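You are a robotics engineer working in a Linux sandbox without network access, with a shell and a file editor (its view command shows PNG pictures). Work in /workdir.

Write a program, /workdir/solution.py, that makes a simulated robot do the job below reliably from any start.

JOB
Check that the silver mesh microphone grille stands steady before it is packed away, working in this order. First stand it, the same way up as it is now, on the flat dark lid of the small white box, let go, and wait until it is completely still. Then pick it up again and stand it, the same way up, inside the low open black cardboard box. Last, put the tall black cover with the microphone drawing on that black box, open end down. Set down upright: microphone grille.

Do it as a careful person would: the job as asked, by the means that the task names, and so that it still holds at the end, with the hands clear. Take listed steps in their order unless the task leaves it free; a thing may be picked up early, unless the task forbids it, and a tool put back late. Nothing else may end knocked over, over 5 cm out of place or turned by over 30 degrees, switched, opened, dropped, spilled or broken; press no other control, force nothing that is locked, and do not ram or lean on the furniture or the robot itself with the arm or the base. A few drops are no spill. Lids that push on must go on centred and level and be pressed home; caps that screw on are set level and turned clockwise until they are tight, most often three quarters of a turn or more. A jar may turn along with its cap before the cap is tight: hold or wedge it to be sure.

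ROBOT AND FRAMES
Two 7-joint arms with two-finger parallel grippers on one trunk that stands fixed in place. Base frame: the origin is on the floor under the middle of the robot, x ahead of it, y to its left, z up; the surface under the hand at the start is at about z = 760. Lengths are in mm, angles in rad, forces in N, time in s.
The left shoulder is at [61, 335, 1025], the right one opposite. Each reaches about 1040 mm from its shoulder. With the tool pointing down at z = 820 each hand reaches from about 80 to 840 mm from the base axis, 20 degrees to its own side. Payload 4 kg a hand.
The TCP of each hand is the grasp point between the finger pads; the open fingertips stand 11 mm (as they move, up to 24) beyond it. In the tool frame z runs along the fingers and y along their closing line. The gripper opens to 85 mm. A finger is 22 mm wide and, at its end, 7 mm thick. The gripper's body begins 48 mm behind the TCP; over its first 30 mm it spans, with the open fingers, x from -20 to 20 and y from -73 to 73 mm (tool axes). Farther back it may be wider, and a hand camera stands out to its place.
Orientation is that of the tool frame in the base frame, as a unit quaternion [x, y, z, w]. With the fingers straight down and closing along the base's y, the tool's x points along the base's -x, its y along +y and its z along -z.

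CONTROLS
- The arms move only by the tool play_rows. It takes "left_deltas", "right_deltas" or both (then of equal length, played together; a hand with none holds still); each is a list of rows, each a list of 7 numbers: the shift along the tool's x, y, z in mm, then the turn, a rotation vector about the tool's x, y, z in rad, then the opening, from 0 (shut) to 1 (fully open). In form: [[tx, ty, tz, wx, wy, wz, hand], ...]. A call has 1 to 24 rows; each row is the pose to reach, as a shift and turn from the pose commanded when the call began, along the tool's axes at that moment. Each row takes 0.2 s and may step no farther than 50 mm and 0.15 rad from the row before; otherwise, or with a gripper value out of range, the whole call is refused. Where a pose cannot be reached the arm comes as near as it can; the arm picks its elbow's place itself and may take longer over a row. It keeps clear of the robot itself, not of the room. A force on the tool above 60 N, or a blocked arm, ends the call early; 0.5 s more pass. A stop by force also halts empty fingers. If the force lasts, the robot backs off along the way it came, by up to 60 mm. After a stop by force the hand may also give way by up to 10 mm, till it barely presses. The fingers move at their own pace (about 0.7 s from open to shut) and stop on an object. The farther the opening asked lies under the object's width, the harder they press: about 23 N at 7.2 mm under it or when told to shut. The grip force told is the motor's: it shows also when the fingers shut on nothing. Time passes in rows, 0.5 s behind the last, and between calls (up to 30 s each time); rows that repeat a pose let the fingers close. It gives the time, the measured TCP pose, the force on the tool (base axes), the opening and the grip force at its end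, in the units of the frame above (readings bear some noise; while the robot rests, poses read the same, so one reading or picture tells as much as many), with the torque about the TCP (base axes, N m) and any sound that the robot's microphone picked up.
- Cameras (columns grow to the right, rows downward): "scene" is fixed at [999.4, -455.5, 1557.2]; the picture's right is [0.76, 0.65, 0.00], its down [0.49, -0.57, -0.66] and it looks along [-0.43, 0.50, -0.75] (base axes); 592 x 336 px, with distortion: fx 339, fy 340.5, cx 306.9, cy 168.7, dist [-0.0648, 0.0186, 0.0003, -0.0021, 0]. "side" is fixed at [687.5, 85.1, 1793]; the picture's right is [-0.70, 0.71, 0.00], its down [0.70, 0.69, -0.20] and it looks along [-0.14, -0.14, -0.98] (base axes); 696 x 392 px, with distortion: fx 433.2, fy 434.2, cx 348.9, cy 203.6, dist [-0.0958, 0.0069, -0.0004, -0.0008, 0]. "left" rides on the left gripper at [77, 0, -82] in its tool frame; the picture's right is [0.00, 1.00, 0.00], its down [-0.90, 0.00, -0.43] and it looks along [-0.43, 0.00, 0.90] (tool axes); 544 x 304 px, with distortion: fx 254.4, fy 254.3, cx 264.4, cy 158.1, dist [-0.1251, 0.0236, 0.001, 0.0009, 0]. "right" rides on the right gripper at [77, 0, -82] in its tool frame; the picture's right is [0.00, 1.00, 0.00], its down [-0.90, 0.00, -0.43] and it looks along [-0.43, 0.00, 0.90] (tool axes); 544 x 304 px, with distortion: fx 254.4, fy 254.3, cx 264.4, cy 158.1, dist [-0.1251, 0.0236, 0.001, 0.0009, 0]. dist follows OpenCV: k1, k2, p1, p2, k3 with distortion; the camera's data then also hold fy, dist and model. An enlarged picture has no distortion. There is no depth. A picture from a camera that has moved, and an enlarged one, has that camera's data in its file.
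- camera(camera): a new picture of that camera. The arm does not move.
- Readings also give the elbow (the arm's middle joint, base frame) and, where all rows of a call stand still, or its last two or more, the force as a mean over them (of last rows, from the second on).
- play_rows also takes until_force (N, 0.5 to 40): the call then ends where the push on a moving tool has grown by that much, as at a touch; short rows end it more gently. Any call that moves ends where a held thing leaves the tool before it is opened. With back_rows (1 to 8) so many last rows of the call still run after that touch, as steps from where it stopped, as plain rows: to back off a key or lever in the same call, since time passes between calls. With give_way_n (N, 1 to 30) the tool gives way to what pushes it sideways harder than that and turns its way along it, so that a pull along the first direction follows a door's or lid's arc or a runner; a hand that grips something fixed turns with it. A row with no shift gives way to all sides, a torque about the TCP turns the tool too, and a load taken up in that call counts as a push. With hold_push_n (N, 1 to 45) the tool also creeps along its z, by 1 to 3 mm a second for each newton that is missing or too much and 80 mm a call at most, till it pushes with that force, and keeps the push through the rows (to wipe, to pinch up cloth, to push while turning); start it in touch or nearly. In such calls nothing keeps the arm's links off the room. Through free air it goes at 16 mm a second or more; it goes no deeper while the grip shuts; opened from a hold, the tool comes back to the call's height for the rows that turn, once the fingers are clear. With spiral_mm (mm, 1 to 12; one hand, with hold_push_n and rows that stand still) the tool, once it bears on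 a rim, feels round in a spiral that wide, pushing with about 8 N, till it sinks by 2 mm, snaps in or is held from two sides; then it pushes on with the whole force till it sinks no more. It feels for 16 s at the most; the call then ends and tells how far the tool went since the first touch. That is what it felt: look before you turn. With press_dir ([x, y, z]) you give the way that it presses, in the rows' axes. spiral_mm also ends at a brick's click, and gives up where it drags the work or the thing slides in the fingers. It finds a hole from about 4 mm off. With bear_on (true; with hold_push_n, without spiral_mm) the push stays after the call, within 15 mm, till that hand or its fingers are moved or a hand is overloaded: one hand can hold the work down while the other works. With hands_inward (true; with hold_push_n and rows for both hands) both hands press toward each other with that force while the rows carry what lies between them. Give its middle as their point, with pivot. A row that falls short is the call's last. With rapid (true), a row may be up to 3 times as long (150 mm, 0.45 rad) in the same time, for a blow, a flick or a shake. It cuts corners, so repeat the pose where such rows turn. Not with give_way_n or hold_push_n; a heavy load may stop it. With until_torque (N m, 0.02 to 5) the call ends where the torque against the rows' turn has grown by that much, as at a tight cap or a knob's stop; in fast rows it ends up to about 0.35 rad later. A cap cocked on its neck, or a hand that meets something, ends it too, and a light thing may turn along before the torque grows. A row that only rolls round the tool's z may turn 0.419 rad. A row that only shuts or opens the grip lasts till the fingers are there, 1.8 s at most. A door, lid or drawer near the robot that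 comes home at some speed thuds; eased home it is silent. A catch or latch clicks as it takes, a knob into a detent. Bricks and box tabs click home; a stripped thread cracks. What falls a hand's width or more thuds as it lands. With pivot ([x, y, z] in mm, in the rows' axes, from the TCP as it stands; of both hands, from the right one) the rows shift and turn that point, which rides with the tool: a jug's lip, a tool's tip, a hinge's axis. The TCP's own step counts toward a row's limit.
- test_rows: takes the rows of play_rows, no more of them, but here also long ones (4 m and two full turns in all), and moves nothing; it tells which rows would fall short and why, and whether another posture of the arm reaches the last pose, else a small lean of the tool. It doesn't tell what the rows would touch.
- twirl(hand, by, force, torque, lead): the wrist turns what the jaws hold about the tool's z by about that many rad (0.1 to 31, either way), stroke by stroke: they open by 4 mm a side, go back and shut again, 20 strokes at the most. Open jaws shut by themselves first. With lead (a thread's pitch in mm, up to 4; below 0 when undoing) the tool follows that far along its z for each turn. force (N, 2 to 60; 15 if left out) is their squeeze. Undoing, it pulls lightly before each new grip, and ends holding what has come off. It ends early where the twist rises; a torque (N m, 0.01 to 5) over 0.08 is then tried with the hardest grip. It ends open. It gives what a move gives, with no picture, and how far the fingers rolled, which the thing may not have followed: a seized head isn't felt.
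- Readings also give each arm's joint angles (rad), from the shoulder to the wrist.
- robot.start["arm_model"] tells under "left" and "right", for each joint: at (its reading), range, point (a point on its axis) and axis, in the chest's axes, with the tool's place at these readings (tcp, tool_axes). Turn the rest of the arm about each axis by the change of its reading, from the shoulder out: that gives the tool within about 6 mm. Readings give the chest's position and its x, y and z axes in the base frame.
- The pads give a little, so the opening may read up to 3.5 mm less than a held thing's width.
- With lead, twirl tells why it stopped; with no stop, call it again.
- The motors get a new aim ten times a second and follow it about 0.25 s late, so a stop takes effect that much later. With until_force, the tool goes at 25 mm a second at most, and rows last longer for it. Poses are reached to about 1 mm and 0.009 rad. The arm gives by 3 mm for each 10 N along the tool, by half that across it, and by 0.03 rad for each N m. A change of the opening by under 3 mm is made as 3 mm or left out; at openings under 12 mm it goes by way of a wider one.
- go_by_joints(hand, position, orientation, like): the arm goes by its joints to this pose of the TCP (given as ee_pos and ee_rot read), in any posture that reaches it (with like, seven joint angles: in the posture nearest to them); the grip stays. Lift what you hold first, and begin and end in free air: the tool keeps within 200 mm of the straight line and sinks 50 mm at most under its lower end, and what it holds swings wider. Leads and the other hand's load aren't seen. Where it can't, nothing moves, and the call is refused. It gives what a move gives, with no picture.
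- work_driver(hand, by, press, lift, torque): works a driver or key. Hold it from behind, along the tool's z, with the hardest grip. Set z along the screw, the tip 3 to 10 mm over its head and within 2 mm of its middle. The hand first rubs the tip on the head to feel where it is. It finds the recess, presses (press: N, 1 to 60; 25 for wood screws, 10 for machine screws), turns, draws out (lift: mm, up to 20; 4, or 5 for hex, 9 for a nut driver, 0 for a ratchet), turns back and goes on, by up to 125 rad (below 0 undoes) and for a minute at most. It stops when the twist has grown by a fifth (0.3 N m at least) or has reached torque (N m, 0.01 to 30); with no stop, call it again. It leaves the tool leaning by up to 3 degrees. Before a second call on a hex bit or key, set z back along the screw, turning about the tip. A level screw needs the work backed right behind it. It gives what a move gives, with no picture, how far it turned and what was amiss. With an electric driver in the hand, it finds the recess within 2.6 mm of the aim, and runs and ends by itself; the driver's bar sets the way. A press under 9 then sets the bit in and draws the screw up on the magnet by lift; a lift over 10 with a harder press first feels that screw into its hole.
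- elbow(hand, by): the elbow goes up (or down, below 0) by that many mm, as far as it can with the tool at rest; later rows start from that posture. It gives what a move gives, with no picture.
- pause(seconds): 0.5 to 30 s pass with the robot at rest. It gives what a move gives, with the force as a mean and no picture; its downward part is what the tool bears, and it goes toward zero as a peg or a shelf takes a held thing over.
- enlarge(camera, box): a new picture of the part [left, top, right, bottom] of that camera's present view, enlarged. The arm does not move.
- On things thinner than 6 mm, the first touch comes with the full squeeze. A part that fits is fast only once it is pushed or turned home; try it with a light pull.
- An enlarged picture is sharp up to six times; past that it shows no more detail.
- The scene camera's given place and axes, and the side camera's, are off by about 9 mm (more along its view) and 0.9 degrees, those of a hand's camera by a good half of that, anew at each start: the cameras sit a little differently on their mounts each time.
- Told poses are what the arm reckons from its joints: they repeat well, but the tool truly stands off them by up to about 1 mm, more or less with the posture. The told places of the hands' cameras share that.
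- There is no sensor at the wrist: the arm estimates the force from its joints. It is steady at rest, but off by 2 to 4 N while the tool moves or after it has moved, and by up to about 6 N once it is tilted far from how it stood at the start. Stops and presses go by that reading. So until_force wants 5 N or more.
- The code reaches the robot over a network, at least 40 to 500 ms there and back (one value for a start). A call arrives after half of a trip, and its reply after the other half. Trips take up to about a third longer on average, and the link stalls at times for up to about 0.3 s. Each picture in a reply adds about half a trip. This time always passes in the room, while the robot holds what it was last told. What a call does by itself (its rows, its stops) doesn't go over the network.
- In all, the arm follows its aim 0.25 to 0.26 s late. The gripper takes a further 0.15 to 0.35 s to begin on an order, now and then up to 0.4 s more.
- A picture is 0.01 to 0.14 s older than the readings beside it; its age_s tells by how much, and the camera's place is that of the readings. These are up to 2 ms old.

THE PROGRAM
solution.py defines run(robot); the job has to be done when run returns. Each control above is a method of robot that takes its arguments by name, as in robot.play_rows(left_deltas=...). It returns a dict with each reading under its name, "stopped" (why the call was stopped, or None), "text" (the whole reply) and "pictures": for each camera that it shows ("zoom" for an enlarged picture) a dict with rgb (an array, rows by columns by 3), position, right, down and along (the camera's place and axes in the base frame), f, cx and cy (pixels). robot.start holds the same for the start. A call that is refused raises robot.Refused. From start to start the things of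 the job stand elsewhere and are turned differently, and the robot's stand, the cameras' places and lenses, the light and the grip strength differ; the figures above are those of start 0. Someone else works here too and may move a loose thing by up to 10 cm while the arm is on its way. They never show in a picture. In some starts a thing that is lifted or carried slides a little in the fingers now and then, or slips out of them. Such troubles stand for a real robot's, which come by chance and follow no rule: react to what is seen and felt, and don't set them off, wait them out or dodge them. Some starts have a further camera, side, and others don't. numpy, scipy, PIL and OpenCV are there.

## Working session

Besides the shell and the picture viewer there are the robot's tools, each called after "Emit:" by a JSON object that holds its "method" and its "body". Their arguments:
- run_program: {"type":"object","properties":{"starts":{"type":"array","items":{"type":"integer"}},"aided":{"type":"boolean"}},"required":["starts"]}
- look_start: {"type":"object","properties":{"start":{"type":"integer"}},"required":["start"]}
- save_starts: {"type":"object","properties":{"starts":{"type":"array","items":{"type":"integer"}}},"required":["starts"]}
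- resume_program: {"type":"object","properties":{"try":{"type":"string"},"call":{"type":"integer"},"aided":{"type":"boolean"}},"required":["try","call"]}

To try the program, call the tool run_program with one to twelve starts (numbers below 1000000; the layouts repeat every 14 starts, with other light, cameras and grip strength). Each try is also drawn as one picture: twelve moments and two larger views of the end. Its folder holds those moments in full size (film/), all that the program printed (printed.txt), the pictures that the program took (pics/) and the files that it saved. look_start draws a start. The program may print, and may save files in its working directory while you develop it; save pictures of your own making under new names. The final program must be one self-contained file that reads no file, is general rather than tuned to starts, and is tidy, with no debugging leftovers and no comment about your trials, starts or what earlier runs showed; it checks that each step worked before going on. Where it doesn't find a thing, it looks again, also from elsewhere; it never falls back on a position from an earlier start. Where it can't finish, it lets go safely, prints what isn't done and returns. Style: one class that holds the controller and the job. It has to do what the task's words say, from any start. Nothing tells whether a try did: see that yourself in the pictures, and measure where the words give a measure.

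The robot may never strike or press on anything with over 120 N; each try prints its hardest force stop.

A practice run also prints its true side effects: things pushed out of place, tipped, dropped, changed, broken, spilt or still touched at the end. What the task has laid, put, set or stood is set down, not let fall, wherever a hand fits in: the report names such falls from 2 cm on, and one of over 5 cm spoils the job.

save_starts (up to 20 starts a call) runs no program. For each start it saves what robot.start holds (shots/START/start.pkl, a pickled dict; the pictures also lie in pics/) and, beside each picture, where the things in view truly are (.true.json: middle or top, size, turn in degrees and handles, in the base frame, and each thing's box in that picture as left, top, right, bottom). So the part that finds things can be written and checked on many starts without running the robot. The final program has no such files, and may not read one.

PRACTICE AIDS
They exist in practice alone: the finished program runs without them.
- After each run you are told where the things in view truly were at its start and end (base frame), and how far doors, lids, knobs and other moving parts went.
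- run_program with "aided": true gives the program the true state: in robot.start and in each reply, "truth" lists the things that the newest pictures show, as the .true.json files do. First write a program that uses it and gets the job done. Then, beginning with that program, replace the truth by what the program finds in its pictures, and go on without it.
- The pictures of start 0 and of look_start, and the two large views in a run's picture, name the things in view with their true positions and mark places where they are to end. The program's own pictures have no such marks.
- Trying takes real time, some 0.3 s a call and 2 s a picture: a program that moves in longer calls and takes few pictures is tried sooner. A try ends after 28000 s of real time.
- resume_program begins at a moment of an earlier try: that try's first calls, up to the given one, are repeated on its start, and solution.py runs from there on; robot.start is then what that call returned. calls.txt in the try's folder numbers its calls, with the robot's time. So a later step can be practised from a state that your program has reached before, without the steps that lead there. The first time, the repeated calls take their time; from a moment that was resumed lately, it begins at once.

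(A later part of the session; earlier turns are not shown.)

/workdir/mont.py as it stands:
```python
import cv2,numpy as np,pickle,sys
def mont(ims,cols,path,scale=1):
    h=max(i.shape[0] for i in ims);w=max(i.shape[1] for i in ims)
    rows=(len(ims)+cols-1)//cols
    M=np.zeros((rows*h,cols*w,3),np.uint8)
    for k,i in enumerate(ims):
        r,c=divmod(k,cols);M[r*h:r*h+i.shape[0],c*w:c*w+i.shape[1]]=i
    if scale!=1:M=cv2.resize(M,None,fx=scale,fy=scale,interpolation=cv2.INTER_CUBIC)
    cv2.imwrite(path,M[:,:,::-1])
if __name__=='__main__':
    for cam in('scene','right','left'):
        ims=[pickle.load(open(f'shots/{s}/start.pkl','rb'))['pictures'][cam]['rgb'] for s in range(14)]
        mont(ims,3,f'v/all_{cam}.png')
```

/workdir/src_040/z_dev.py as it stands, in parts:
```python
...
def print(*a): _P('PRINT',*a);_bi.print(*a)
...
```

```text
truly, at the start (base frame, mm): microphone grille middle [298.0, 124.0, 787.0], turned 59.0 degrees; cable box lid middle [868.0, -87.0, 807.0], turned -112.0 degrees; microphone box top [893.0, 5.0, 764.0], turned -115.0 degrees; microphone box lid middle [474.0, -152.0, 823.0], turned 166.0 degrees; microphone box middle [893.0, 5.0, 785.0], turned -115.0 degrees; top c piano key middle [662.0, 46.0, 783.0], turned to -0.0 degrees (shut 0.0, open 4.0); high b piano key middle [671.0, 64.0, 783.0], turned to -0.0 degrees (shut 0.0, open 4.0); high a piano key middle [681.0, 83.0, 783.0], turned to -0.0 degrees (shut 0.0, open 4.0); high g piano key middle [693.0, 100.0, 783.0], turned to -0.0 degrees (shut 0.0, open 4.0); high a sharp piano key middle [697.0, 58.0, 787.0], turned to -0.0 degrees (shut 0.0, open 4.0); high f piano key middle [709.0, 115.0, 783.0], turned to -0.0 degrees (shut 0.0, open 4.0); high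 g sharp piano key middle [710.0, 75.0, 787.0], turned to -0.0 degrees (shut 0.0, open 4.0); high e piano key middle [720.0, 129.0, 783.0], turned to -0.0 degrees (shut 0.0, open 4.0); high f sharp piano key middle [722.0, 91.0, 787.0], turned to -0.0 degrees (shut 0.0, open 4.0); high d piano key middle [730.0, 149.0, 783.0], turned to -0.0 degrees (shut 0.0, open 4.0); music keyboard cord middle [621.0, -87.0, 768.0]
truly, at the end (base frame, mm): microphone grille middle [884.0, 11.0, 791.0], turned 144.0 degrees; cable box lid middle [868.0, -88.0, 807.0], turned -112.0 degrees; microphone box top [898.0, 5.0, 764.0], turned -116.0 degrees; microphone box lid middle [898.0, 5.0, 827.0], turned -116.0 degrees; microphone box middle [898.0, 5.0, 785.0], turned -116.0 degrees; high a piano key middle [681.0, 83.0, 783.0], turned to -0.0 degrees (shut 0.0, open 4.0); high g piano key middle [693.0, 100.0, 783.0], turned to -0.0 degrees (shut 0.0, open 4.0); high b piano key middle [671.0, 64.0, 783.0], turned to -0.0 degrees (shut 0.0, open 4.0); high a sharp piano key middle [697.0, 58.0, 787.0], turned to -0.0 degrees (shut 0.0, open 4.0); high g sharp piano key middle [710.0, 75.0, 787.0], turned to -0.0 degrees (shut 0.0, open 4.0); top c piano key middle [662.0, 46.0, 783.0], turned to -0.0 degrees (shut 0.0, open 4.0); high f piano key middle [709.0, 115.0, 783.0], turned to -0.0 degrees (shut 0.0, open 4.0); high f sharp piano key middle [722.0, 91.0, 787.0], turned to -0.0 degrees (shut 0.0, open 4.0); high e piano key middle [720.0, 129.0, 783.0], turned to -0.0 degrees (shut 0.0, open 4.0); high d piano key middle [730.0, 149.0, 783.0], turned to -0.0 degrees (shut 0.0, open 4.0); high d sharp piano key middle [746.0, 124.0, 787.0], turned to -0.0 degrees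 (shut 0.0, open 4.0)
truly, parts that move: top c piano key turns from 0 (shut) to 4 (open) degrees: -0 at the start, -0 to -0 on the way, -0 at the end; high b piano key turns from 0 (shut) to 4 (open) degrees: -0 at the start, -0 to -0 on the way, -0 at the end; high a piano key turns from 0 (shut) to 4 (open) degrees: -0 at the start, -0 to -0 on the way, -0 at the end; high g piano key turns from 0 (shut) to 4 (open) degrees: -0 at the start, -0 to -0 on the way, -0 at the end; high a sharp piano key turns from 0 (shut) to 4 (open) degrees: -0 at the start, -0 to -0 on the way, -0 at the end; high f piano key turns from 0 (shut) to 4 (open) degrees: -0 at the start, -0 to -0 on the way, -0 at the end; high g sharp piano key turns from 0 (shut) to 4 (open) degrees: -0 at the start, -0 to -0 on the way, -0 at the end; high e piano key turns from 0 (shut) to 4 (open) degrees: -0 at the start, -0 to -0 on the way, -0 at the end
Done: the grille stood steady and is packed under its cover.

start 76: the program ran to its end; ended at 284 s after 171 calls; force stops 0; side effects: none; picture: runs/041_start76/film.png
truly, at the start (base frame, mm): microphone grille middle [333.0, -107.0, 787.0], turned -171.0 degrees; cable box lid middle [868.0, -138.0, 807.0], turned -112.0 degrees; microphone box top [893.0, -45.0, 764.0], turned -115.0 degrees; microphone box lid middle [471.0, -168.0, 823.0], turned 78.0 degrees; microphone box middle [893.0, -45.0, 785.0], turned -115.0 degrees; music keyboard cord middle [621.0, -137.0, 768.0]; top c piano key middle [662.0, -4.0, 783.0], turned to -0.0 degrees (shut 0.0, open 4.0); high b piano key middle [671.0, 13.0, 783.0], turned to -0.0 degrees (shut 0.0, open 4.0); high a piano key middle [681.0, 33.0, 783.0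], turned to -0.0 degrees (shut 0.0, open 4.0); high g piano key middle [693.0, 50.0, 783.0], turned to -0.0 degrees (shut 0.0, open 4.0); high a sharp piano key middle [697.0, 8.0, 787.0], turned to -0.0 degrees (shut 0.0, open 4.0); high f piano key middle [709.0, 64.0, 783.0], turned to -0.0 degrees (shut 0.0, open 4.0); high g sharp piano key middle [710.0, 25.0, 787.0], turned to -0.0 degrees (shut 0.0, open 4.0); high e piano key middle [720.0, 79.0, 783.0], turned to -0.0 degrees (shut 0.0, open 4.0); high f sharp piano key middle [722.0, 41.0, 787.0], turned to -0.0 degrees (shut 0.0, open 4.0); high d piano key middle [730.0, 99.0, 783.0], turned to -0.0 degrees (shut 0.0, open 4.0)
truly, at the end (base frame, mm): microphone grille middle [883.0, -36.0, 791.0], turned -109.0 degrees; cable box lid middle [868.0, -138.0, 807.0], turned -112.0 degrees; microphone box top [897.0, -43.0, 764.0], turned -115.0 degrees; microphone box lid middle [898.0, -44.0, 827.0], turned 65.0 degrees; microphone box middle [897.0, -43.0, 785.0], turned -115.0 degrees; high a piano key middle [681.0, 33.0, 783.0], turned to -0.0 degrees (shut 0.0, open 4.0); high g piano key middle [693.0, 50.0, 783.0], turned to -0.0 degrees (shut 0.0, open 4.0); high b piano key middle [671.0, 13.0, 783.0], turned to -0.0 degrees (shut 0.0, open 4.0); high a sharp piano key middle [697.0, 8.0, 787.0], turned to -0.0 degrees (shut 0.0, open 4.0); high g sharp piano key middle [710.0, 25.0, 787.0], turned to -0.0 degrees (shut 0.0, open 4.0); top c piano key middle [662.0, -4.0, 783.0], turned to -0.0 degrees (shut 0.0, open 4.0); high f piano key middle [709.0, 64.0, 783.0], turned to -0.0 degrees (shut 0.0, open 4.0); high f sharp piano key middle [722.0, 41.0, 787.0], turned to -0.0 degrees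 (shut 0.0, open 4.0); high e piano key middle [720.0, 79.0, 783.0], turned to -0.0 degrees (shut 0.0, open 4.0); high d piano key middle [730.0, 99.0, 783.0], turned to -0.0 degrees (shut 0.0, open 4.0); high d sharp piano key middle [746.0, 74.0, 787.0], turned to -0.0 degrees (shut 0.0, open 4.0)
truly, parts that move: top c piano key turns from 0 (shut) to 4 (open) degrees: -0 at the start, -0 to -0 on the way, -0 at the end; high b piano key turns from 0 (shut) to 4 (open) degrees: -0 at the start, -0 to -0 on the way, -0 at the end; high a piano key turns from 0 (shut) to 4 (open) degrees: -0 at the start, -0 to -0 on the way, -0 at the end; high g piano key turns from 0 (shut) to 4 (open) degrees: -0 at the start, -0 to -0 on the way, -0 at the end; high a sharp piano key turns from 0 (shut) to 4 (open) degrees: -0 at the start, -0 to -0 on the way, -0 at the end; high f piano key turns from 0 (shut) to 4 (open) degrees: -0 at the start, -0 to -0 on the way, -0 at the end; high g sharp piano key turns from 0 (shut) to 4 (open) degrees: -0 at the start, -0 to -0 on the way, -0 at the end; high e piano key turns from 0 (shut) to 4 (open) degrees: -0 at the start, -0 to -0 on the way, -0 at the end
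Done: the grille stood steady and is packed under its cover.

start 77: the program ran to its end; ended at 302 s after 199 calls; force stops 0; side effects: none; picture: runs/041_start77/film.png
truly, at the start (base frame, mm): microphone grille middle [483.0, 86.0, 787.0], turned -92.0 degrees; cable box lid middle [868.0, -88.0, 807.0], turned -112.0 degrees; microphone box top [893.0, 5.0, 764.0], turned -115.0 degrees; microphone box lid middle [478.0, -66.0, 823.0], turned -152.0 degrees; microphone box middle [893.0, 5.0, 785.0], turned -115.0 degrees; music keyboard cord middle [621.0, -87.0, 768.0]; top c piano key middle [662.0, 46.0, 783.0], turned to -0.0 degrees (shut 0.0, open 4.0); high b piano key middle [671.0, 63.0, 783.0], turned to -0.0 degrees (shut 0.0, open 4.0); high a piano key middle [681.0, 83.0, 783.0], turned to -0.0 degrees (shut 0.0, open 4.0); high g piano key middle [693.0, 100.0, 783.0], turned to -0.0 degrees (shut 0.0, open 4.0); earphone case lid middle [430.0, 450.0, 779.0], turned to -0.0 degrees (shut 0.0, open 120.0); high f piano key middle [709.0, 114.0, 783.0], turned to -0.0 degrees (shut 0.0, open 4.0); high a sharp piano key middle [697.0, 58.0, 787.0], turned to -0.0 degrees (shut 0.0, open 4.0); high g sharp piano key middle [710.0, 75.0, 787.0], turned to -0.0 degrees (shut 0.0, open 4.0); high e piano key middle [720.0, 129.0, 783.0], turned to -0.0 degrees (shut 0.0, open 4.0); high f sharp piano key middle [722.0, 91.0, 787.0], turned to -0.0 degrees (shut 0.0, open 4.0)
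truly, at the end (base frame, mm): microphone grille middle [885.0, 19.0, 791.0], turned -57.0 degrees; cable box lid middle [868.0, -88.0, 807.0], turned -112.0 degrees; microphone box top [899.0, 12.0, 764.0], turned -115.0 degrees; microphone box lid middle [899.0, 11.0, 827.0], turned -115.0 degrees; microphone box middle [899.0, 12.0, 785.0], turned -115.0 degrees; high a piano key middle [681.0, 83.0, 783.0], turned to -0.0 degrees (shut 0.0, open 4.0); high g piano key middle [693.0, 100.0, 783.0], turned to -0.0 degrees (shut 0.0, open 4.0); high b piano key middle [671.0, 63.0, 783.0], turned to -0.0 degrees (shut 0.0, open 4.0); high f piano key middle [709.0, 114.0, 783.0], turned to -0.0 degrees (shut 0.0, open 4.0); high g sharp piano key middle [710.0, 75.0, 787.0], turned to -0.0 degrees (shut 0.0, open 4.0); high a sharp piano key middle [697.0, 58.0, 787.0], turned to -0.0 degrees (shut 0.0, open 4.0); top c piano key middle [662.0, 46.0, 783.0], turned to -0.0 degrees (shut 0.0, open 4.0); high f sharp piano key middle [722.0, 91.0, 787.0], turned to -0.0 degrees (shut 0.0, open 4.0); high e piano key middle [720.0, 129.0, 783.0], turned to -0.0 degrees (shut 0.0, open 4.0); high d piano key middle [730.0, 149.0, 783.0], turned to -0.0 degrees (shut 0.0, open 4.0); high d sharp piano key middle [746.0, 124.0, 787.0], turned to -0.0 degrees (shut 0.0, open 4.0)
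truly, parts that move: top c piano key turns from 0 (shut) to 4 (open) degrees: -0 at the start, -0 to -0 on the way, -0 at the end; high b piano key turns from 0 (shut) to 4 (open) degrees: -0 at the start, -0 to -0 on the way, -0 at the end; high a piano key turns from 0 (shut) to 4 (open) degrees: -0 at the start, -0 to -0 on the way, -0 at the end; high g piano key turns from 0 (shut) to 4 (open) degrees: -0 at the start, -0 to -0 on the way, -0 at the end; earphone case lid turns from 0 (shut) to 120 (open) degrees: -0 at the start, -0 to -0 on the way, -0 at the end; high f piano key turns from 0 (shut) to 4 (open) degrees: -0 at the start, -0 to -0 on the way, -0 at the end; high a sharp piano key turns from 0 (shut) to 4 (open) degrees: -0 at the start, -0 to -0 on the way, -0 at the end; high g sharp piano key turns from 0 (shut) to 4 (open) degrees: -0 at the start, -0 to -0 on the way, -0 at the end
Done: the grille stood steady and is packed under its cover.
```

View /workdir/runs/041_start67/film.png

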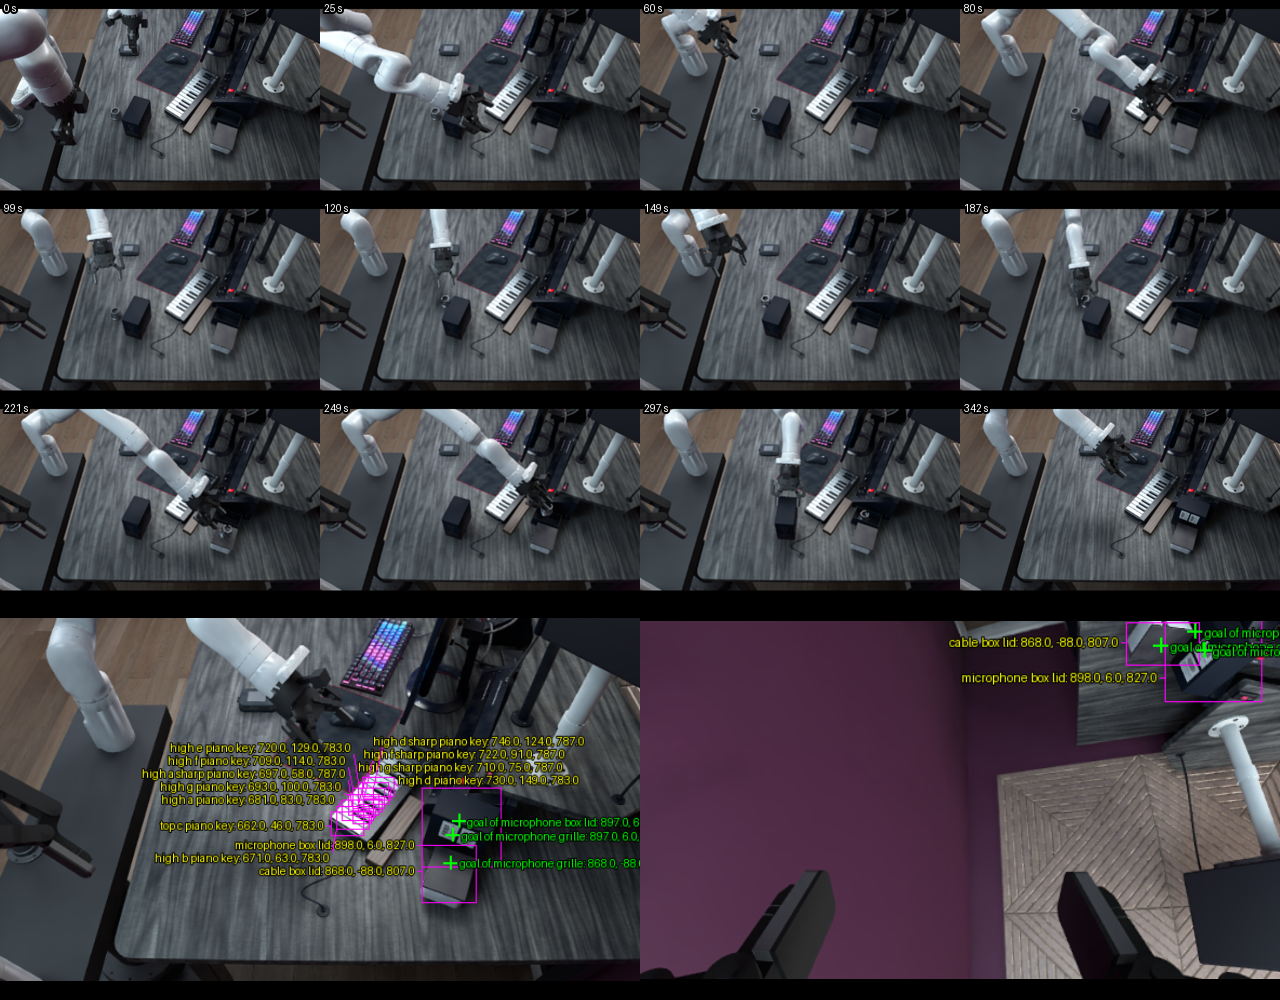

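View /workdir/runs/041_start70/film.png

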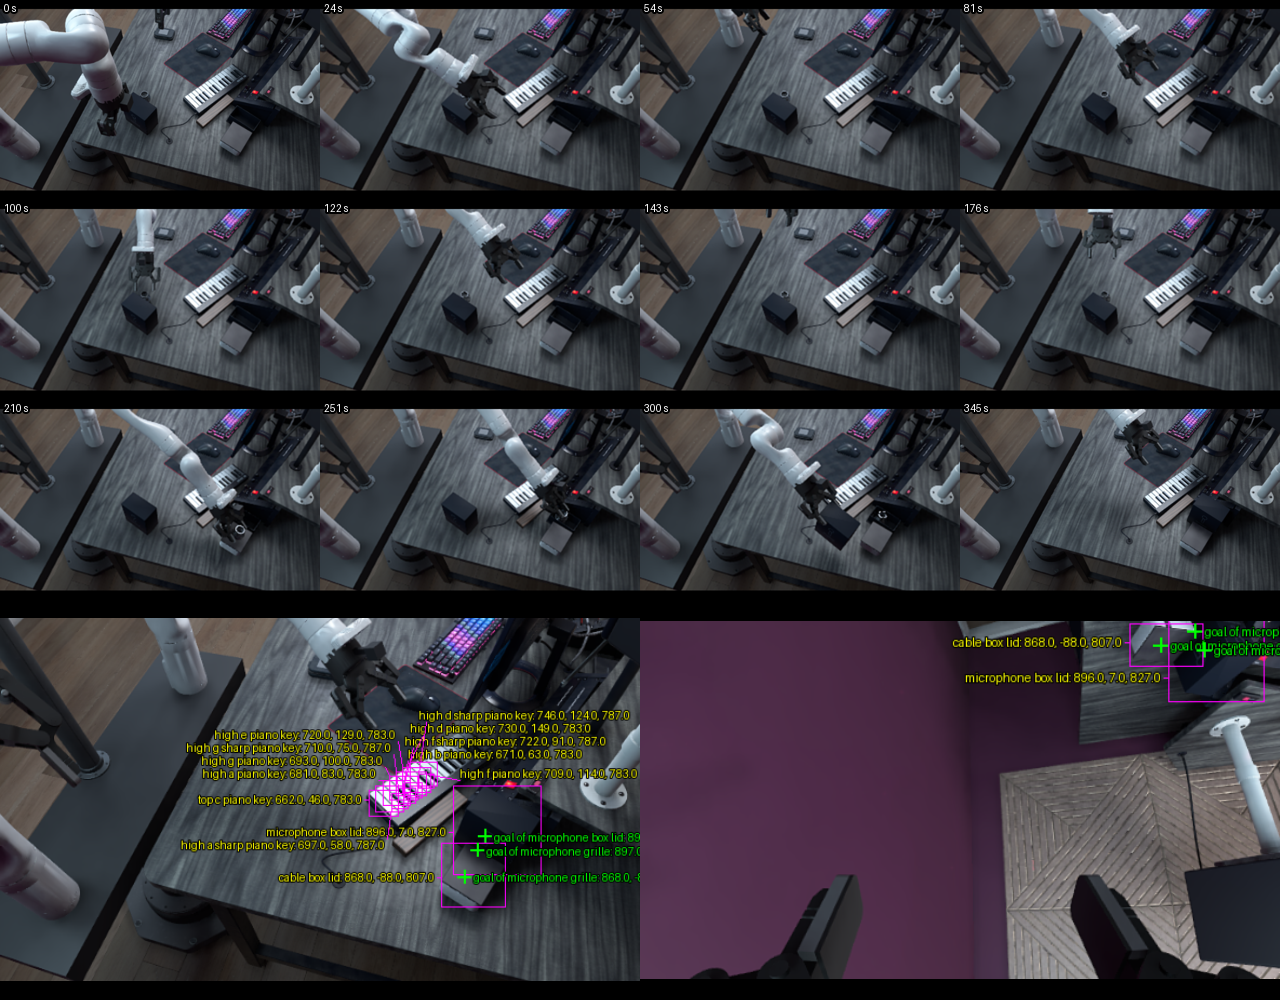

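```bash
cd /workdir; ls runs/041_start67 runs/041_start67/film; ls runs/041_start67/pics | head -8; ls runs/041_start67/pics | wc -l; cut -c1-170 runs/041_start67/calls.txt | sed -n 1,215p | grep -n -i "left the tool\|stopped" | head -20; head -c 1500 runs/041_start67/calls.txt
```

```text
runs/041_start67:
calls.txt
film
film.png
pics
printed.txt
solution.py

runs/041_start67/film:
00_0s.png
01_25s.png
02_60s.png
03_80s.png
04_99s.png
05_120s.png
06_149s.png
07_187s.png
08_221s.png
09_249s.png
10_297s.png
11_342s.png
000_left.json
000_left.png
000_right.json
000_right.png
000_scene.json
000_scene.png
000_side.json
000_side.png
216
1 3.3 s play_rows
2 4.3 s play_rows
3 8.6 s go_by_joints
4 8.9 s camera
5 12.5 s go_by_joints
6 12.7 s camera
7 19.5 s go_by_joints
8 19.7 s camera
9 24.7 s go_by_joints
10 24.9 s camera
11 28.3 s go_by_joints
12 28.6 s camera
13 37.7 s go_by_joints
14 37.9 s camera
15 38.4 s enlarge
16 47.8 s go_by_joints
17 48.2 s camera
18 48.7 s enlarge
19 60.0 s go_by_joints
20 60.3 s camera
21 60.8 s enlarge
22 74.0 s go_by_joints
23 74.3 s camera
24 74.7 s enlarge
25 78.8 s go_by_joints
26 80.4 s play_rows
27 80.7 s camera
28 81.2 s enlarge
29 81.6 s camera
30 84.3 s play_rows
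31 86.0 s play_rows
32 93.3 s go_by_joints
33 93.5 s camera
34 94.1 s enlarge
35 98.0 s go_by_joints
36 98.9 s play_rows
37 99.1 s camera
38 99.7 s enlarge
39 101.7 s play_rows
40 103.6 s play_rows
41 103.8 s enlarge
42 107.3 s play_rows
43 107.5 s enlarge
44 110.0 s play_rows
45 110.2 s enlarge
46 111.7 s play_rows
47 112.0 s enlarge
48 113.3 s play_rows
49 115.3 s play_rows
50 117.1 s pause
51 118.2 s play_rows
52 119.6 s play_rows
53 121.1 s play_rows
54 122.4 s play_rows
55 127.6 s go_by_joints
56 129.2 s play_rows
57 129.4 s camera
58 129.9 s enlarge
59 130.3 s camera
60 132.8 s play_rows
61 134.3 s play_rows
62 140.4 s go_by_joints
63 140.7 s camera
64 141.3 s enlarge
65 142.5 s play_rows
66 145.0 s go_by_joints
67 145.2 s camera
68 148.8 s go_by_joints
69 149.1 s camera
70 155.9 s go_by_joints
71 156.2 s camera
72 161.2 s go_by_joints
73 161.4 s camera
74 164.9 s go_by_joints
75 165.1 s camera
76 177.6 s g
```

```bash
cd /workdir && ls runs/041_start66/pics | tr '\n' ' ' | cut -c1-2500; echo; awk '{printf "%s:%s:%s ", $1,$2,$4}' runs/041_start66/calls.txt; cat dv.py | head -40
```

```text
000_left.json 000_left.png 000_right.json 000_right.png 000_scene.json 000_scene.png 000_side.json 000_side.png 005_left.json 005_left.png 007_left.json 007_left.png 010_left.json 010_left.png 012_left.json 012_left.png 015_left.json 015_left.png 018_left.json 018_left.png 019_zoom.json 019_zoom.png 022_left.json 022_left.png 023_zoom.json 023_zoom.png 026_left.json 026_left.png 027_zoom.json 027_zoom.png 030_left.json 030_left.png 031_zoom.json 031_zoom.png 035_left.json 035_left.png 036_zoom.json 036_zoom.png 037_left.json 037_left.png 043_left.json 043_left.png 044_zoom.json 044_zoom.png 047_left.json 047_left.png 048_zoom.json 048_zoom.png 052_zoom.json 052_zoom.png 055_zoom.json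 055_zoom.png 057_zoom.json 057_zoom.png 059_zoom.json 059_zoom.png 064_zoom.json 064_zoom.png 065_zoom.json 065_zoom.png 069_zoom.json 069_zoom.png 071_zoom.json 071_zoom.png 073_zoom.json 073_zoom.png 079_left.json 079_left.png 080_zoom.json 080_zoom.png 083_left.json 083_left.png 084_zoom.json 084_zoom.png 089_left.json 089_left.png 090_zoom.json 090_zoom.png 093_left.json 093_left.png 094_zoom.json 094_zoom.png 097_zoom.json 097_zoom.png 100_zoom.json 100_zoom.png 102_zoom.json 102_zoom.png 104_zoom.json 104_zoom.png 105_zoom.json 105_zoom.png 108_zoom.json 108_zoom.png 110_zoom.json 110_zoom.png 112_zoom.json 112_zoom.png 119_left.json 119_left.png 120_zoom.json 120_zoom.png 121_left.json 121_left.png 122_left.json 122_left.png 123_zoom.json 123_zoom.png 126_left.json 126_left.png 127_zoom.json 127_zoom.png 131_left.json 131_left.png 132_zoom.json 132_zoom.png 136_zoom.json 136_zoom.png 138_left.json 138_left.png 140_left.json 140_left.png 141_zoom.json 141_zoom.png 142_zoom.json 142_zoom.png 145_left.json 145_left.png 146_zoom.json 146_zoom.png 147_zoom.json 147_zoom.png 151_left.json 151_left.png 152_zoom.json 152_zoom.png 153_zoom.json 153_zoom.png 154_left.json 154_left.png 155_zoom.json 155_zoom.png 158_left.json 158_left.png 159_zoom.json 159_zoom.png 160_zoom.json 160_zoom.png 163_left.json 163_left.png 164_zoom.json 164_zoom.png 165_zoom.json 165_zoom.png 173_left.json 173_left.png 174_zoom.json 174_zoom.png 175_zoom.json 175_zoom.png 178_left.json 178_left.png 179_zoom.json 179_zoom.png 180_zoom.json 180_zoom.png 188_zoom.json 188_zoom.png 

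1:2.2:play_rows 2:3.0:play_rows 3:7.0:go_by_joints 4:7.1:camera 5:10.5:go_by_joints 6:10.7:camera 7:17.2:go_by_joints 8:17.3:camera 9:22.0:go_by_joints 10:22.1:camera 11:25.3:go_by_joints 12:25.4:camera 13:33.7:go_by_joints 14:33.8:camera 15:34.0:enlarge 16:42.4:go_by_joints 17:42.5:camera 18:42.8:enlarge 19:53.2:go_by_joints 20:53.3:camera 21:53.6:enlarge 22:66.8:go_by_joints 23:66.9:camera 24:67.2:enlarge 25:71.0:go_by_joints 26:72.4:play_rows 27:72.5:camera 28:72.9:enlarge 29:73.1:camera 30:76.3:play_rows 31:78.5:play_rows 32:84.3:go_by_joints 33:84.4:camera 34:84.8:enlarge 35:87.5:go_by_joints 36:88.4:play_rows 37:88.5:camera 38:88.8:enlarge 39:90.7:play_rows 40:93.0:play_rows 41:93.1:enlarge 42:96.4:play_rows 43:96.5:enlarge 44:98.3:play_rows 45:98.4:enlarge 46:99.8:play_rows 47:99.8:enlarge 48:100.9:play_rows 49:104.1:play_rows 50:107.5:play_rows 51:107.5:enlarge 52:107.9:enlarge 53:109.4:play_rows 54:110.9:play_rows 55:111.0:enlarge 56:112.5:play_rows 57:112.6:enlarge 58:115.3:play_rows 59:115.4:enlarge 60:116.9:play_rows 61:119.0:play_rows 62:120.4:play_rows 63:122.9:pause 64:123.0:camera 65:123.3:enlarge 66:126.4:pause 67:126.4:camera 68:126.7:enlarge 69:127.9:play_rows 70:129.5:pause 71:130.9:play_rows 72:130.9:camera 73:131.2:enlarge 74:132.3:play_rows 75:134.1:play_rows 76:134.2:camera 77:134.5:enlarge 78:136.4:play_rows 79:137.4:play_rows 80:137.4:enlarge 81:140.6:play_rows 82:140.7:enlarge 83:142.9:play_rows 84:142.9:enlarge 85:144.4:play_rows 86:144.5:enlarge 87:144.8:enlarge 88:149.6:play_rows 89:149.7:enlarge 90:153.2:play_rows 91:153.3:enlarge 92:156.0:play_rows 93:156.2:enlarge 94:157.9:play_rows 95:160.0:play_rows 96:161.6:play_rows 97:163.0:play_rows 98:164.3:play_rows 99:164.4:camera 100:164.7:enlarge 101:164.9:camera 102:166.1:camera 103:166.4:enlarge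 104:167.7:play_rows 105:167.8:camera 106:168.1:enlarge 107:169.3:play_rows 108:171.2:play_rows 109:175.0:go_by_joints 110:175.1:camera 111:175.4:enlarge 112:176.4:play_rows 113:177.8:play_rows 114:177.8:enlarge 115:180.7:play_rows 116:180.8:camera 117:182.7:play_rows 118:182.8:camera 119:182.9:enlarge 120:183.1:enlarge 121:184.8:play_rows 122:184.9:camera 123:185.0:enlarge 124:185.2:enlarge 125:186.6:play_rows 126:188.6:play_rows 127:191.5:play_rows 128:191.6:camera 129:191.7:enlarge 130:191.8:enlarge 131:192.8:camera 132:193.1:enlarge 133:196.6:play_rows 134:196.7:camera 135:196.8:enlarge 136:196.9:enlarge 137:199.3:play_rows 138:200.9:play_rows 139:200.9:camera 140:201.1:enlarge 141:201.2:enlarge 142:203.8:play_rows 143:205.0:play_rows 144:206.5:play_rows 145:207.9:play_rows 146:210.0:play_rows 147:211.6:play_rows 148:211.7:camera 149:211.8:enlarge 150:211.9:enlarge 151:215.0:play_rows 152:216.6:pause 153:216.7:camera 154:216.8:enlarge 155:216.9:enlarge 156:219.3:play_rows 157:220.6:play_rows 158:222.2:pause 159:223.0:play_rows 160:224.0:play_rows 161:225.7:play_rows 162:225.8:enlarge 163:227.8:play_rows import glob,json,time,pickle
exec(''.join(open(f'/workdir/src/{n}.py').read() for n in('a_geometry','b_shapes','c_vision')))
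import lib,cal
from mont import mont
np.set_printoptions(precision=2,suppress=True,linewidth=170)
MOUNT=pose((77,0,-82));a=np.radians(25.5);MOUNT[:3,:3]=np.array([[0,1,0],[-np.cos(a),0,-np.sin(a)],[-np.sin(a),0,np.cos(a)]]).T
def lv(path,opening=85):
    p=lib.loadpic(path);c=pose(p['position']);c[:3,:3]=np.column_stack([p['right'],p['down'],p['along']])
    v=make_view(p,pose());blank_fingers(v,c@inverse(MOUNT),opening);return v
def truth(k):
    T={}
    for f in glob.glob(f'shots/{k}/pics/*.true.json')+glob.glob(f'shots/{k}/*.true.json'):
        d=json.load(open(f))
        for t in (d if isinstance(d,list) else d.get('things',[])):
            if 'centre' in t:T[t['name']]=t
    return T
NAMES={'grille':'microphone grille','cover':'microphone box lid','white box':'cable box lid','black box':'microphone box'}
def draw(view,items=(),scale=1):
    i=lib.gam(np.clip(np.nan_to_num(np.exp(view.colours)-12,nan=255),0,255).astype(np.uint8))
    i=cv2.resize(i,None,fx=scale,fy=scale,interpolation=cv2.INTER_CUBIC)
    for th,p in items:
        c=clarity(th,p[None],view,.5)[:,0];px=(project(view,apply(p,th.edges))+.5)*scale-.5
        for s,v in zip(px,c):
            if np.isfinite(v):
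                for u in s:cv2.circle(i,(int(u[0]*16),int(u[1]*16)),12,(0,255,0) if v>.45 else (255,255,0) if v>.3 else (255,0,0),-1,cv2.LINE_AA,4)
    return i
class Run:
    def __init__(s,name):
        s.d=glob.glob(f'/workdir/runs/{name}*')[0];s.rec,s.ev=pickle.load(open(s.d+'/rec.pkl','rb'))
        s.f=[f for f in sorted(glob.glob(s.d+'/pics/*.png')) if not f.split('/')[-1].startswith('000')]
    def view(s,n,hide=False,fingers=True):
        r=s.rec[n-1];v=make_view(lib.loadpic(s.f[n-1]),r['me'],r.get('tint'));v.r=r
        if fingers and (hide or not r['load']):blank_fingers(v,r['tool'],r['w'])
        if hide and r['load']:blank(v,apply(r['tool']@r['load'][1],TH[r['load'][0]].corners*1.03))
        return v
    def shot(s,n,hide=False,extra=()):
        i=draw(s.view(n,hide),[(TH[e['thing']],e['at']) for e in s.ev if e['pic']==n]+list(extra));i=cv2.resize(i,(544,304),interpolation=cv2.INTER_AREA)
        cv2.putText(i,str(n),(5,20),0,.6,(255,128,0),2);return i
TH={t.name:t for t in(GRILLE,WHITE_BOX,BLACK_BOX,COVER)}
```

```bash
cd /workdir && cat > stages.py <<'EOF'
import sys,glob,cv2,numpy as np
rows=[]
for d in sorted(glob.glob(f'runs/{sys.argv[1]}_start*'),key=lambda d:int(d.split('start')[1])):
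    calls=[l.split() for l in open(d+'/calls.txt')]
    calls=[(int(c[0]),float(c[1]),c[3]) for c in calls]
    pics=[f for f in sorted(glob.glob(d+'/pics/*.png')) if not f.split('/')[-1].startswith('000')]
    pc=[c for c in calls if c[2] in('camera','enlarge')]
    assert len(pc)==len(pics),(len(pc),len(pics))
    idx={c[0]:i for i,c in enumerate(pc)}
    waits=[i for i,c in enumerate(calls[:-2]) if c[2]=='pause' and calls[i+1][2]=='camera' and calls[i+2][2]=='enlarge' and c[1]-calls[i-1][1]>2.3]
    w=[x for x in waits if x+3<len(calls) and x+3 in waits]
    w=w[-1]+3
    lid=pics[idx[calls[w+1][0]]]
    box=[i for i in range(w,len(calls)-4) if [c[2] for c in calls[i:i+4]]==['enlarge','camera','camera','enlarge']]
    inb=pics[idx[calls[box[0]+2][0]]] if box else lid
    ims=[]
    for f in (lid,inb,pics[-1]):
        i=cv2.imread(f)
        if f is not pics[-1]:i=i[20:284,110:434]
        else:i=i[:,85:458]
        i=cv2.resize(i,(245,200),interpolation=cv2.INTER_AREA)
        i=(255*(i/255.)**0.6).astype(np.uint8);ims.append(i)
    r=np.hstack(ims);cv2.putText(r,d.split('start')[1],(4,20),0,.7,(0,255,255),2);rows.append(r)
    print(d,'wait',calls[w][1],len(waits))
if len(rows)%2:rows.append(rows[0]*0)
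cv2.imwrite('v/stages_%s.png'%sys.argv[1],np.vstack([np.hstack(rows[i:i+2]) for i in range(0,len(rows),2)]))
EOF
python stages.py 041
```

```text
runs/041_start66 wait 126.4 2
runs/041_start67 wait 221.0 2
runs/041_start68 wait 148.3 2
runs/041_start69 wait 134.8 2
runs/041_start70 wait 219.9 2
runs/041_start71 wait 134.8 2
runs/041_start72 wait 141.6 2
runs/041_start73 wait 118.4 2
runs/041_start74 wait 122.9 2
runs/041_start75 wait 120.5 2
runs/041_start76 wait 153.3 2
runs/041_start77 wait 137.8 2
```

View /workdir/v/stages_041.png

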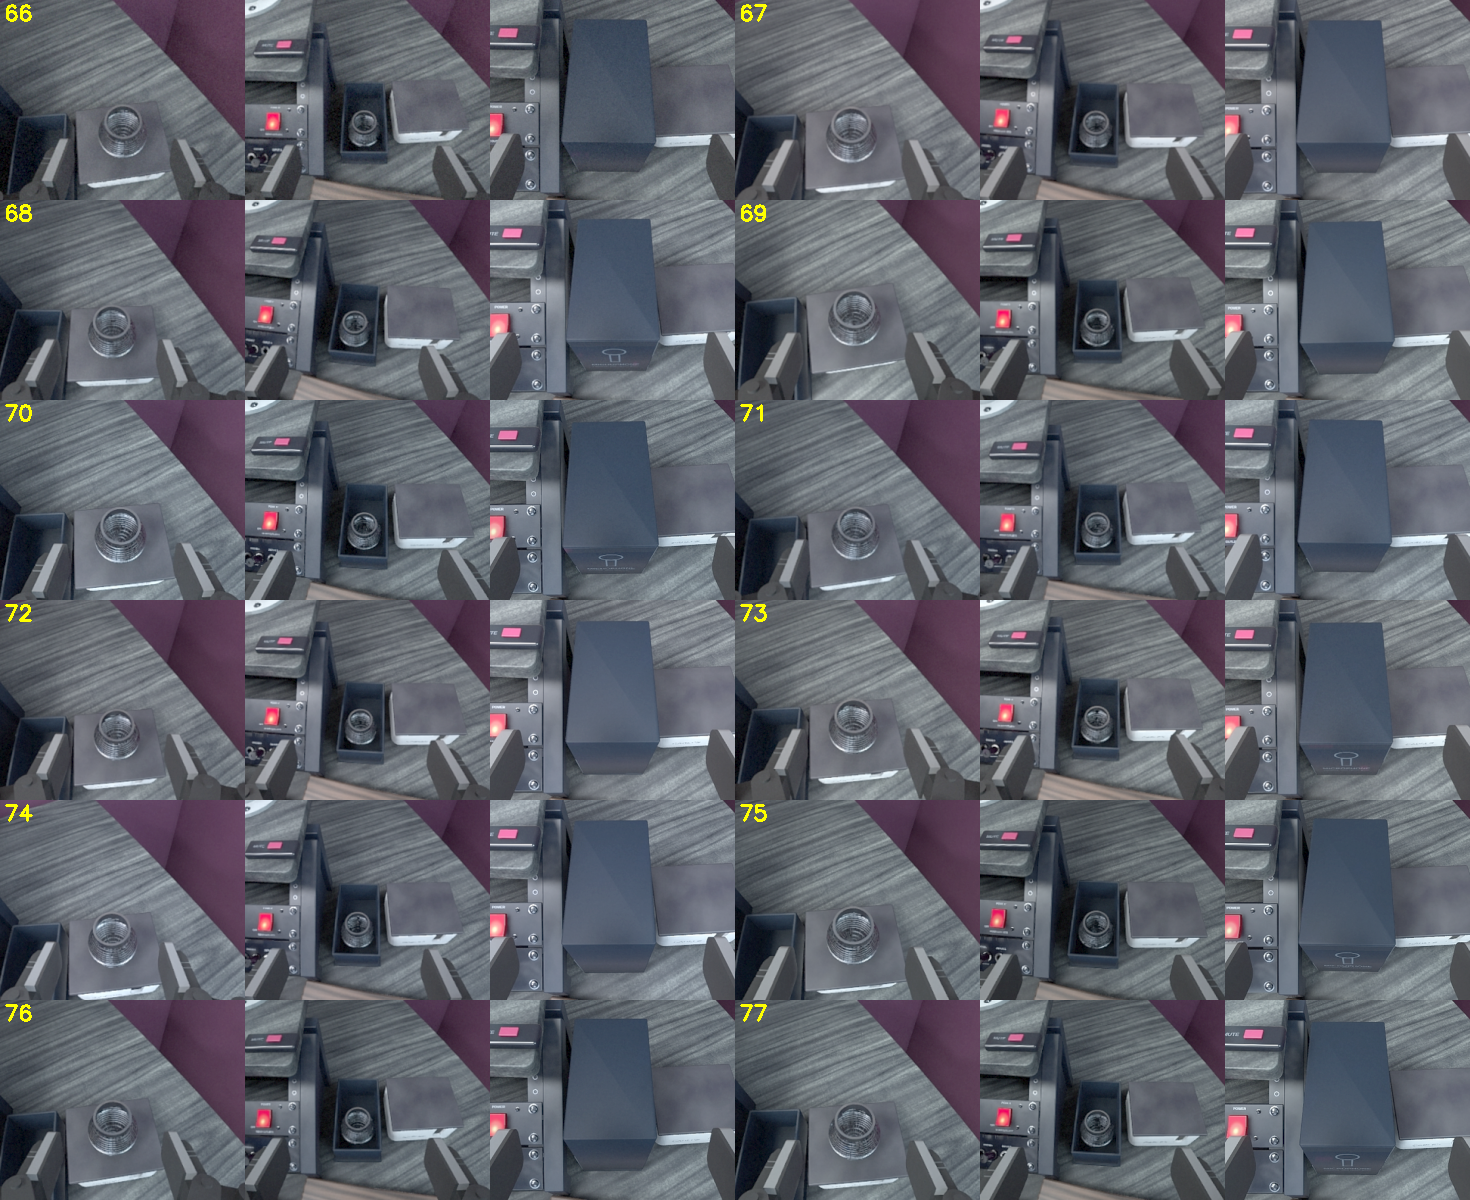

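Emit:
{"method": "run_program", "body": {"starts": [78,79,1080,2081,3082,4083,5084,6085,7086,8087,9088,10089], "aided": false}}

```text
start 78: the program ran to its end; ended at 229 s after 172 calls; force stops 0; side effects: none; picture: runs/042_start78/film.png
truly, at the start (base frame, mm): microphone grille middle [427.0, 273.0, 787.0], turned 162.0 degrees; cable box lid middle [918.0, -37.0, 807.0], turned -112.0 degrees; microphone box top [943.0, 55.0, 764.0], turned -115.0 degrees; microphone box lid middle [550.0, 43.0, 823.0], turned 99.0 degrees; microphone box middle [943.0, 55.0, 785.0], turned -115.0 degrees; music keyboard cord middle [671.0, -37.0, 768.0]; high b piano key middle [721.0, 114.0, 783.0], turned to -0.0 degrees (shut 0.0, open 4.0); high a piano key middle [731.0, 133.0, 783.0], turned to -0.0 degrees (shut 0.0, open 4.0); top c piano key middle [712.0, 96.0, 783.0], turned to -0.0 degrees (shut 0.0, open 4.0); high g piano key middle [743.0, 150.0, 783.0], turned to -0.0 degrees (shut 0.0, open 4.0); earphone case lid middle [480.0, 500.0, 779.0], turned to -0.0 degrees (shut 0.0, open 120.0); high f piano key middle [759.0, 165.0, 783.0], turned to -0.0 degrees (shut 0.0, open 4.0); mouse pad middle [703.0, 384.0, 761.0], turned -118.0 degrees; high a sharp piano key middle [747.0, 108.0, 787.0], turned to -0.0 degrees (shut 0.0, open 4.0); earphone case middle [480.0, 500.0, 766.0], turned -90.0 degrees; high e piano key middle [770.0, 179.0, 783.0], turned to -0.0 degrees (shut 0.0, open 4.0)
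truly, at the end (base frame, mm): microphone grille middle [932.0, 65.0, 791.0], turned -162.0 degrees; cable box lid middle [918.0, -38.0, 807.0], turned -112.0 degrees; microphone box top [945.0, 58.0, 764.0], turned -115.0 degrees; microphone box lid middle [946.0, 57.0, 827.0], turned 64.0 degrees; microphone box middle [945.0, 58.0, 785.0], turned -115.0 degrees; high a piano key middle [731.0, 133.0, 783.0], turned to -0.0 degrees (shut 0.0, open 4.0); high b piano key middle [721.0, 114.0, 783.0], turned to -0.0 degrees (shut 0.0, open 4.0); high g piano key middle [743.0, 150.0, 783.0], turned to -0.0 degrees (shut 0.0, open 4.0); top c piano key middle [712.0, 96.0, 783.0], turned to -0.0 degrees (shut 0.0, open 4.0); high f piano key middle [759.0, 165.0, 783.0], turned to -0.0 degrees (shut 0.0, open 4.0); high a sharp piano key middle [747.0, 108.0, 787.0], turned to -0.0 degrees (shut 0.0, open 4.0); high g sharp piano key middle [760.0, 125.0, 787.0], turned to -0.0 degrees (shut 0.0, open 4.0); high e piano key middle [770.0, 179.0, 783.0], turned to -0.0 degrees (shut 0.0, open 4.0); high f sharp piano key middle [772.0, 141.0, 787.0], turned to -0.0 degrees (shut 0.0, open 4.0); high d piano key middle [780.0, 199.0, 783.0], turned to -0.0 degrees (shut 0.0, open 4.0); high d sharp piano key middle [796.0, 174.0, 787.0], turned to -0.0 degrees (shut 0.0, open 4.0)
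truly, parts that move: high b piano key turns from 0 (shut) to 4 (open) degrees: -0 at the start, -0 to -0 on the way, -0 at the end; high a piano key turns from 0 (shut) to 4 (open) degrees: -0 at the start, -0 to -0 on the way, -0 at the end; top c piano key turns from 0 (shut) to 4 (open) degrees: -0 at the start, -0 to -0 on the way, -0 at the end; high g piano key turns from 0 (shut) to 4 (open) degrees: -0 at the start, -0 to -0 on the way, -0 at the end; earphone case lid turns from 0 (shut) to 120 (open) degrees: -0 at the start, -0 to -0 on the way, -0 at the end; high f piano key turns from 0 (shut) to 4 (open) degrees: -0 at the start, -0 to -0 on the way, -0 at the end; high a sharp piano key turns from 0 (shut) to 4 (open) degrees: -0 at the start, -0 to -0 on the way, -0 at the end; high e piano key turns from 0 (shut) to 4 (open) degrees: -0 at the start, -0 to -0 on the way, -0 at the end
Done: the grille stood steady and is packed under its cover.

start 79: the program ran to its end; ended at 327 s after 213 calls; force stops 0; side effects: none; picture: runs/042_start79/film.png
truly, at the start (base frame, mm): microphone grille middle [411.0, 166.0, 787.0], turned 38.0 degrees; cable box lid middle [868.0, -88.0, 807.0], turned -112.0 degrees; microphone box top [893.0, 5.0, 764.0], turned -115.0 degrees; microphone box lid middle [473.0, -135.0, 823.0], turned 152.0 degrees; microphone box middle [893.0, 5.0, 785.0], turned -115.0 degrees; music keyboard cord middle [621.0, -87.0, 768.0]; earphone case lid middle [430.0, 450.0, 779.0], turned to -0.0 degrees (shut 0.0, open 120.0); top c piano key middle [662.0, 46.0, 783.0], turned to -0.0 degrees (shut 0.0, open 4.0); high b piano key middle [671.0, 63.0, 783.0], turned to -0.0 degrees (shut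 0.0, open 4.0); high a piano key middle [681.0, 83.0, 783.0], turned to -0.0 degrees (shut 0.0, open 4.0); high g piano key middle [693.0, 100.0, 783.0], turned to -0.0 degrees (shut 0.0, open 4.0); earphone case middle [430.0, 450.0, 766.0], turned -90.0 degrees; high f piano key middle [709.0, 114.0, 783.0], turned to -0.0 degrees (shut 0.0, open 4.0); high a sharp piano key middle [697.0, 58.0, 787.0], turned to -0.0 degrees (shut 0.0, open 4.0); mouse pad middle [653.0, 334.0, 761.0], turned -118.0 degrees; high e piano key middle [720.0, 129.0, 783.0], turned to -0.0 degrees (shut 0.0, open 4.0)
truly, at the end (base frame, mm): microphone grille middle [884.0, 13.0, 791.0], turned 81.0 degrees; cable box lid middle [868.0, -88.0, 807.0], turned -112.0 degrees; microphone box top [897.0, 7.0, 764.0], turned -115.0 degrees; microphone box lid middle [897.0, 7.0, 827.0], turned -115.0 degrees; microphone box middle [897.0, 7.0, 785.0], turned -115.0 degrees; high a piano key middle [681.0, 83.0, 783.0], turned to -0.0 degrees (shut 0.0, open 4.0); high g piano key middle [693.0, 100.0, 783.0], turned to -0.0 degrees (shut 0.0, open 4.0); high b piano key middle [671.0, 63.0, 783.0], turned to -0.0 degrees (shut 0.0, open 4.0); high a sharp piano key middle [697.0, 58.0, 787.0], turned to -0.0 degrees (shut 0.0, open 4.0); high g sharp piano key middle [710.0, 75.0, 787.0], turned to -0.0 degrees (shut 0.0, open 4.0); top c piano key middle [662.0, 46.0, 783.0], turned to -0.0 degrees (shut 0.0, open 4.0); high f piano key middle [709.0, 114.0, 783.0], turned to -0.0 degrees (shut 0.0, open 4.0); high f sharp piano key middle [722.0, 91.0, 787.0], turned to -0.0 degrees (shut 0.0, open 4.0); high e piano key middle [720.0, 129.0, 783.0], turned to -0.0 degrees (shut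 0.0, open 4.0); high d piano key middle [730.0, 149.0, 783.0], turned to -0.0 degrees (shut 0.0, open 4.0); high d sharp piano key middle [746.0, 124.0, 787.0], turned to -0.0 degrees (shut 0.0, open 4.0)
truly, parts that move: earphone case lid turns from 0 (shut) to 120 (open) degrees: -0 at the start, -0 to -0 on the way, -0 at the end; top c piano key turns from 0 (shut) to 4 (open) degrees: -0 at the start, -0 to -0 on the way, -0 at the end; high b piano key turns from 0 (shut) to 4 (open) degrees: -0 at the start, -0 to -0 on the way, -0 at the end; high a piano key turns from 0 (shut) to 4 (open) degrees: -0 at the start, -0 to -0 on the way, -0 at the end; high g piano key turns from 0 (shut) to 4 (open) degrees: -0 at the start, -0 to -0 on the way, -0 at the end; high f piano key turns from 0 (shut) to 4 (open) degrees: -0 at the start, -0 to -0 on the way, -0 at the end; high a sharp piano key turns from 0 (shut) to 4 (open) degrees: -0 at the start, -0 to -0 on the way, -0 at the end; high e piano key turns from 0 (shut) to 4 (open) degrees: -0 at the start, -0 to -0 on the way, -0 at the end
Setback: the hand did not get through: stopped in row 6 (left hand): the held thing left the tool; the commanded pose is now the measured one
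Done: the grille stood steady and is packed under its cover.

start 1080: the program ran to its end; ended at 249 s after 167 calls; force stops 0; side effects: none; picture: runs/042_start1080/film.png
truly, at the start (base frame, mm): microphone grille middle [247.0, 193.0, 787.0], turned 7.0 degrees; cable box lid middle [868.0, -88.0, 807.0], turned -112.0 degrees; microphone box top [893.0, 5.0, 764.0], turned -115.0 degrees; microphone box lid middle [496.0, -96.0, 823.0], turned 71.0 degrees; microphone box middle [893.0, 5.0, 785.0], turned -115.0 degrees; top c piano key middle [662.0, 46.0, 783.0], turned to -0.0 degrees (shut 0.0, open 4.0); high b piano key middle [671.0, 63.0, 783.0], turned to -0.0 degrees (shut 0.0, open 4.0); high a piano key middle [681.0, 83.0, 783.0], turned to -0.0 degrees (shut 0.0, open 4.0); music keyboard cord middle [621.0, -87.0, 768.0]; high g piano key middle [693.0, 100.0, 783.0], turned to -0.0 degrees (shut 0.0, open 4.0); high f piano key middle [709.0, 114.0, 783.0], turned to -0.0 degrees (shut 0.0, open 4.0); high a sharp piano key middle [697.0, 58.0, 787.0], turned to -0.0 degrees (shut 0.0, open 4.0); earphone case lid middle [430.0, 450.0, 779.0], turned to -0.0 degrees (shut 0.0, open 120.0); high g sharp piano key middle [710.0, 75.0, 787.0], turned to -0.0 degrees (shut 0.0, open 4.0); high e piano key middle [720.0, 129.0, 783.0], turned to -0.0 degrees (shut 0.0, open 4.0); high f sharp piano key middle [722.0, 91.0, 787.0], turned to -0.0 degrees (shut 0.0, open 4.0)
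truly, at the end (base frame, mm): microphone grille middle [882.0, 14.0, 791.0], turned 97.0 degrees; cable box lid middle [868.0, -88.0, 807.0], turned -112.0 degrees; microphone box top [896.0, 6.0, 764.0], turned -115.0 degrees; microphone box lid middle [896.0, 6.0, 827.0], turned 65.0 degrees; microphone box middle [896.0, 6.0, 785.0], turned -115.0 degrees; high a piano key middle [681.0, 83.0, 783.0], turned to -0.0 degrees (shut 0.0, open 4.0); high g piano key middle [693.0, 100.0, 783.0], turned to -0.0 degrees (shut 0.0, open 4.0); high b piano key middle [671.0, 63.0, 783.0], turned to -0.0 degrees (shut 0.0, open 4.0); high a sharp piano key middle [697.0, 58.0, 787.0], turned to -0.0 degrees (shut 0.0, open 4.0); high g sharp piano key middle [710.0, 75.0, 787.0], turned to -0.0 degrees (shut 0.0, open 4.0); top c piano key middle [662.0, 46.0, 783.0], turned to -0.0 degrees (shut 0.0, open 4.0); high f piano key middle [709.0, 114.0, 783.0], turned to -0.0 degrees (shut 0.0, open 4.0); high f sharp piano key middle [722.0, 91.0, 787.0], turned to -0.0 degrees (shut 0.0, open 4.0); high e piano key middle [720.0, 129.0, 783.0], turned to -0.0 degrees (shut 0.0, open 4.0); high d piano key middle [730.0, 149.0, 783.0], turned to -0.0 degrees (shut 0.0, open 4.0); high d sharp piano key middle [746.0, 124.0, 787.0], turned to -0.0 degrees (shut 0.0, open 4.0)
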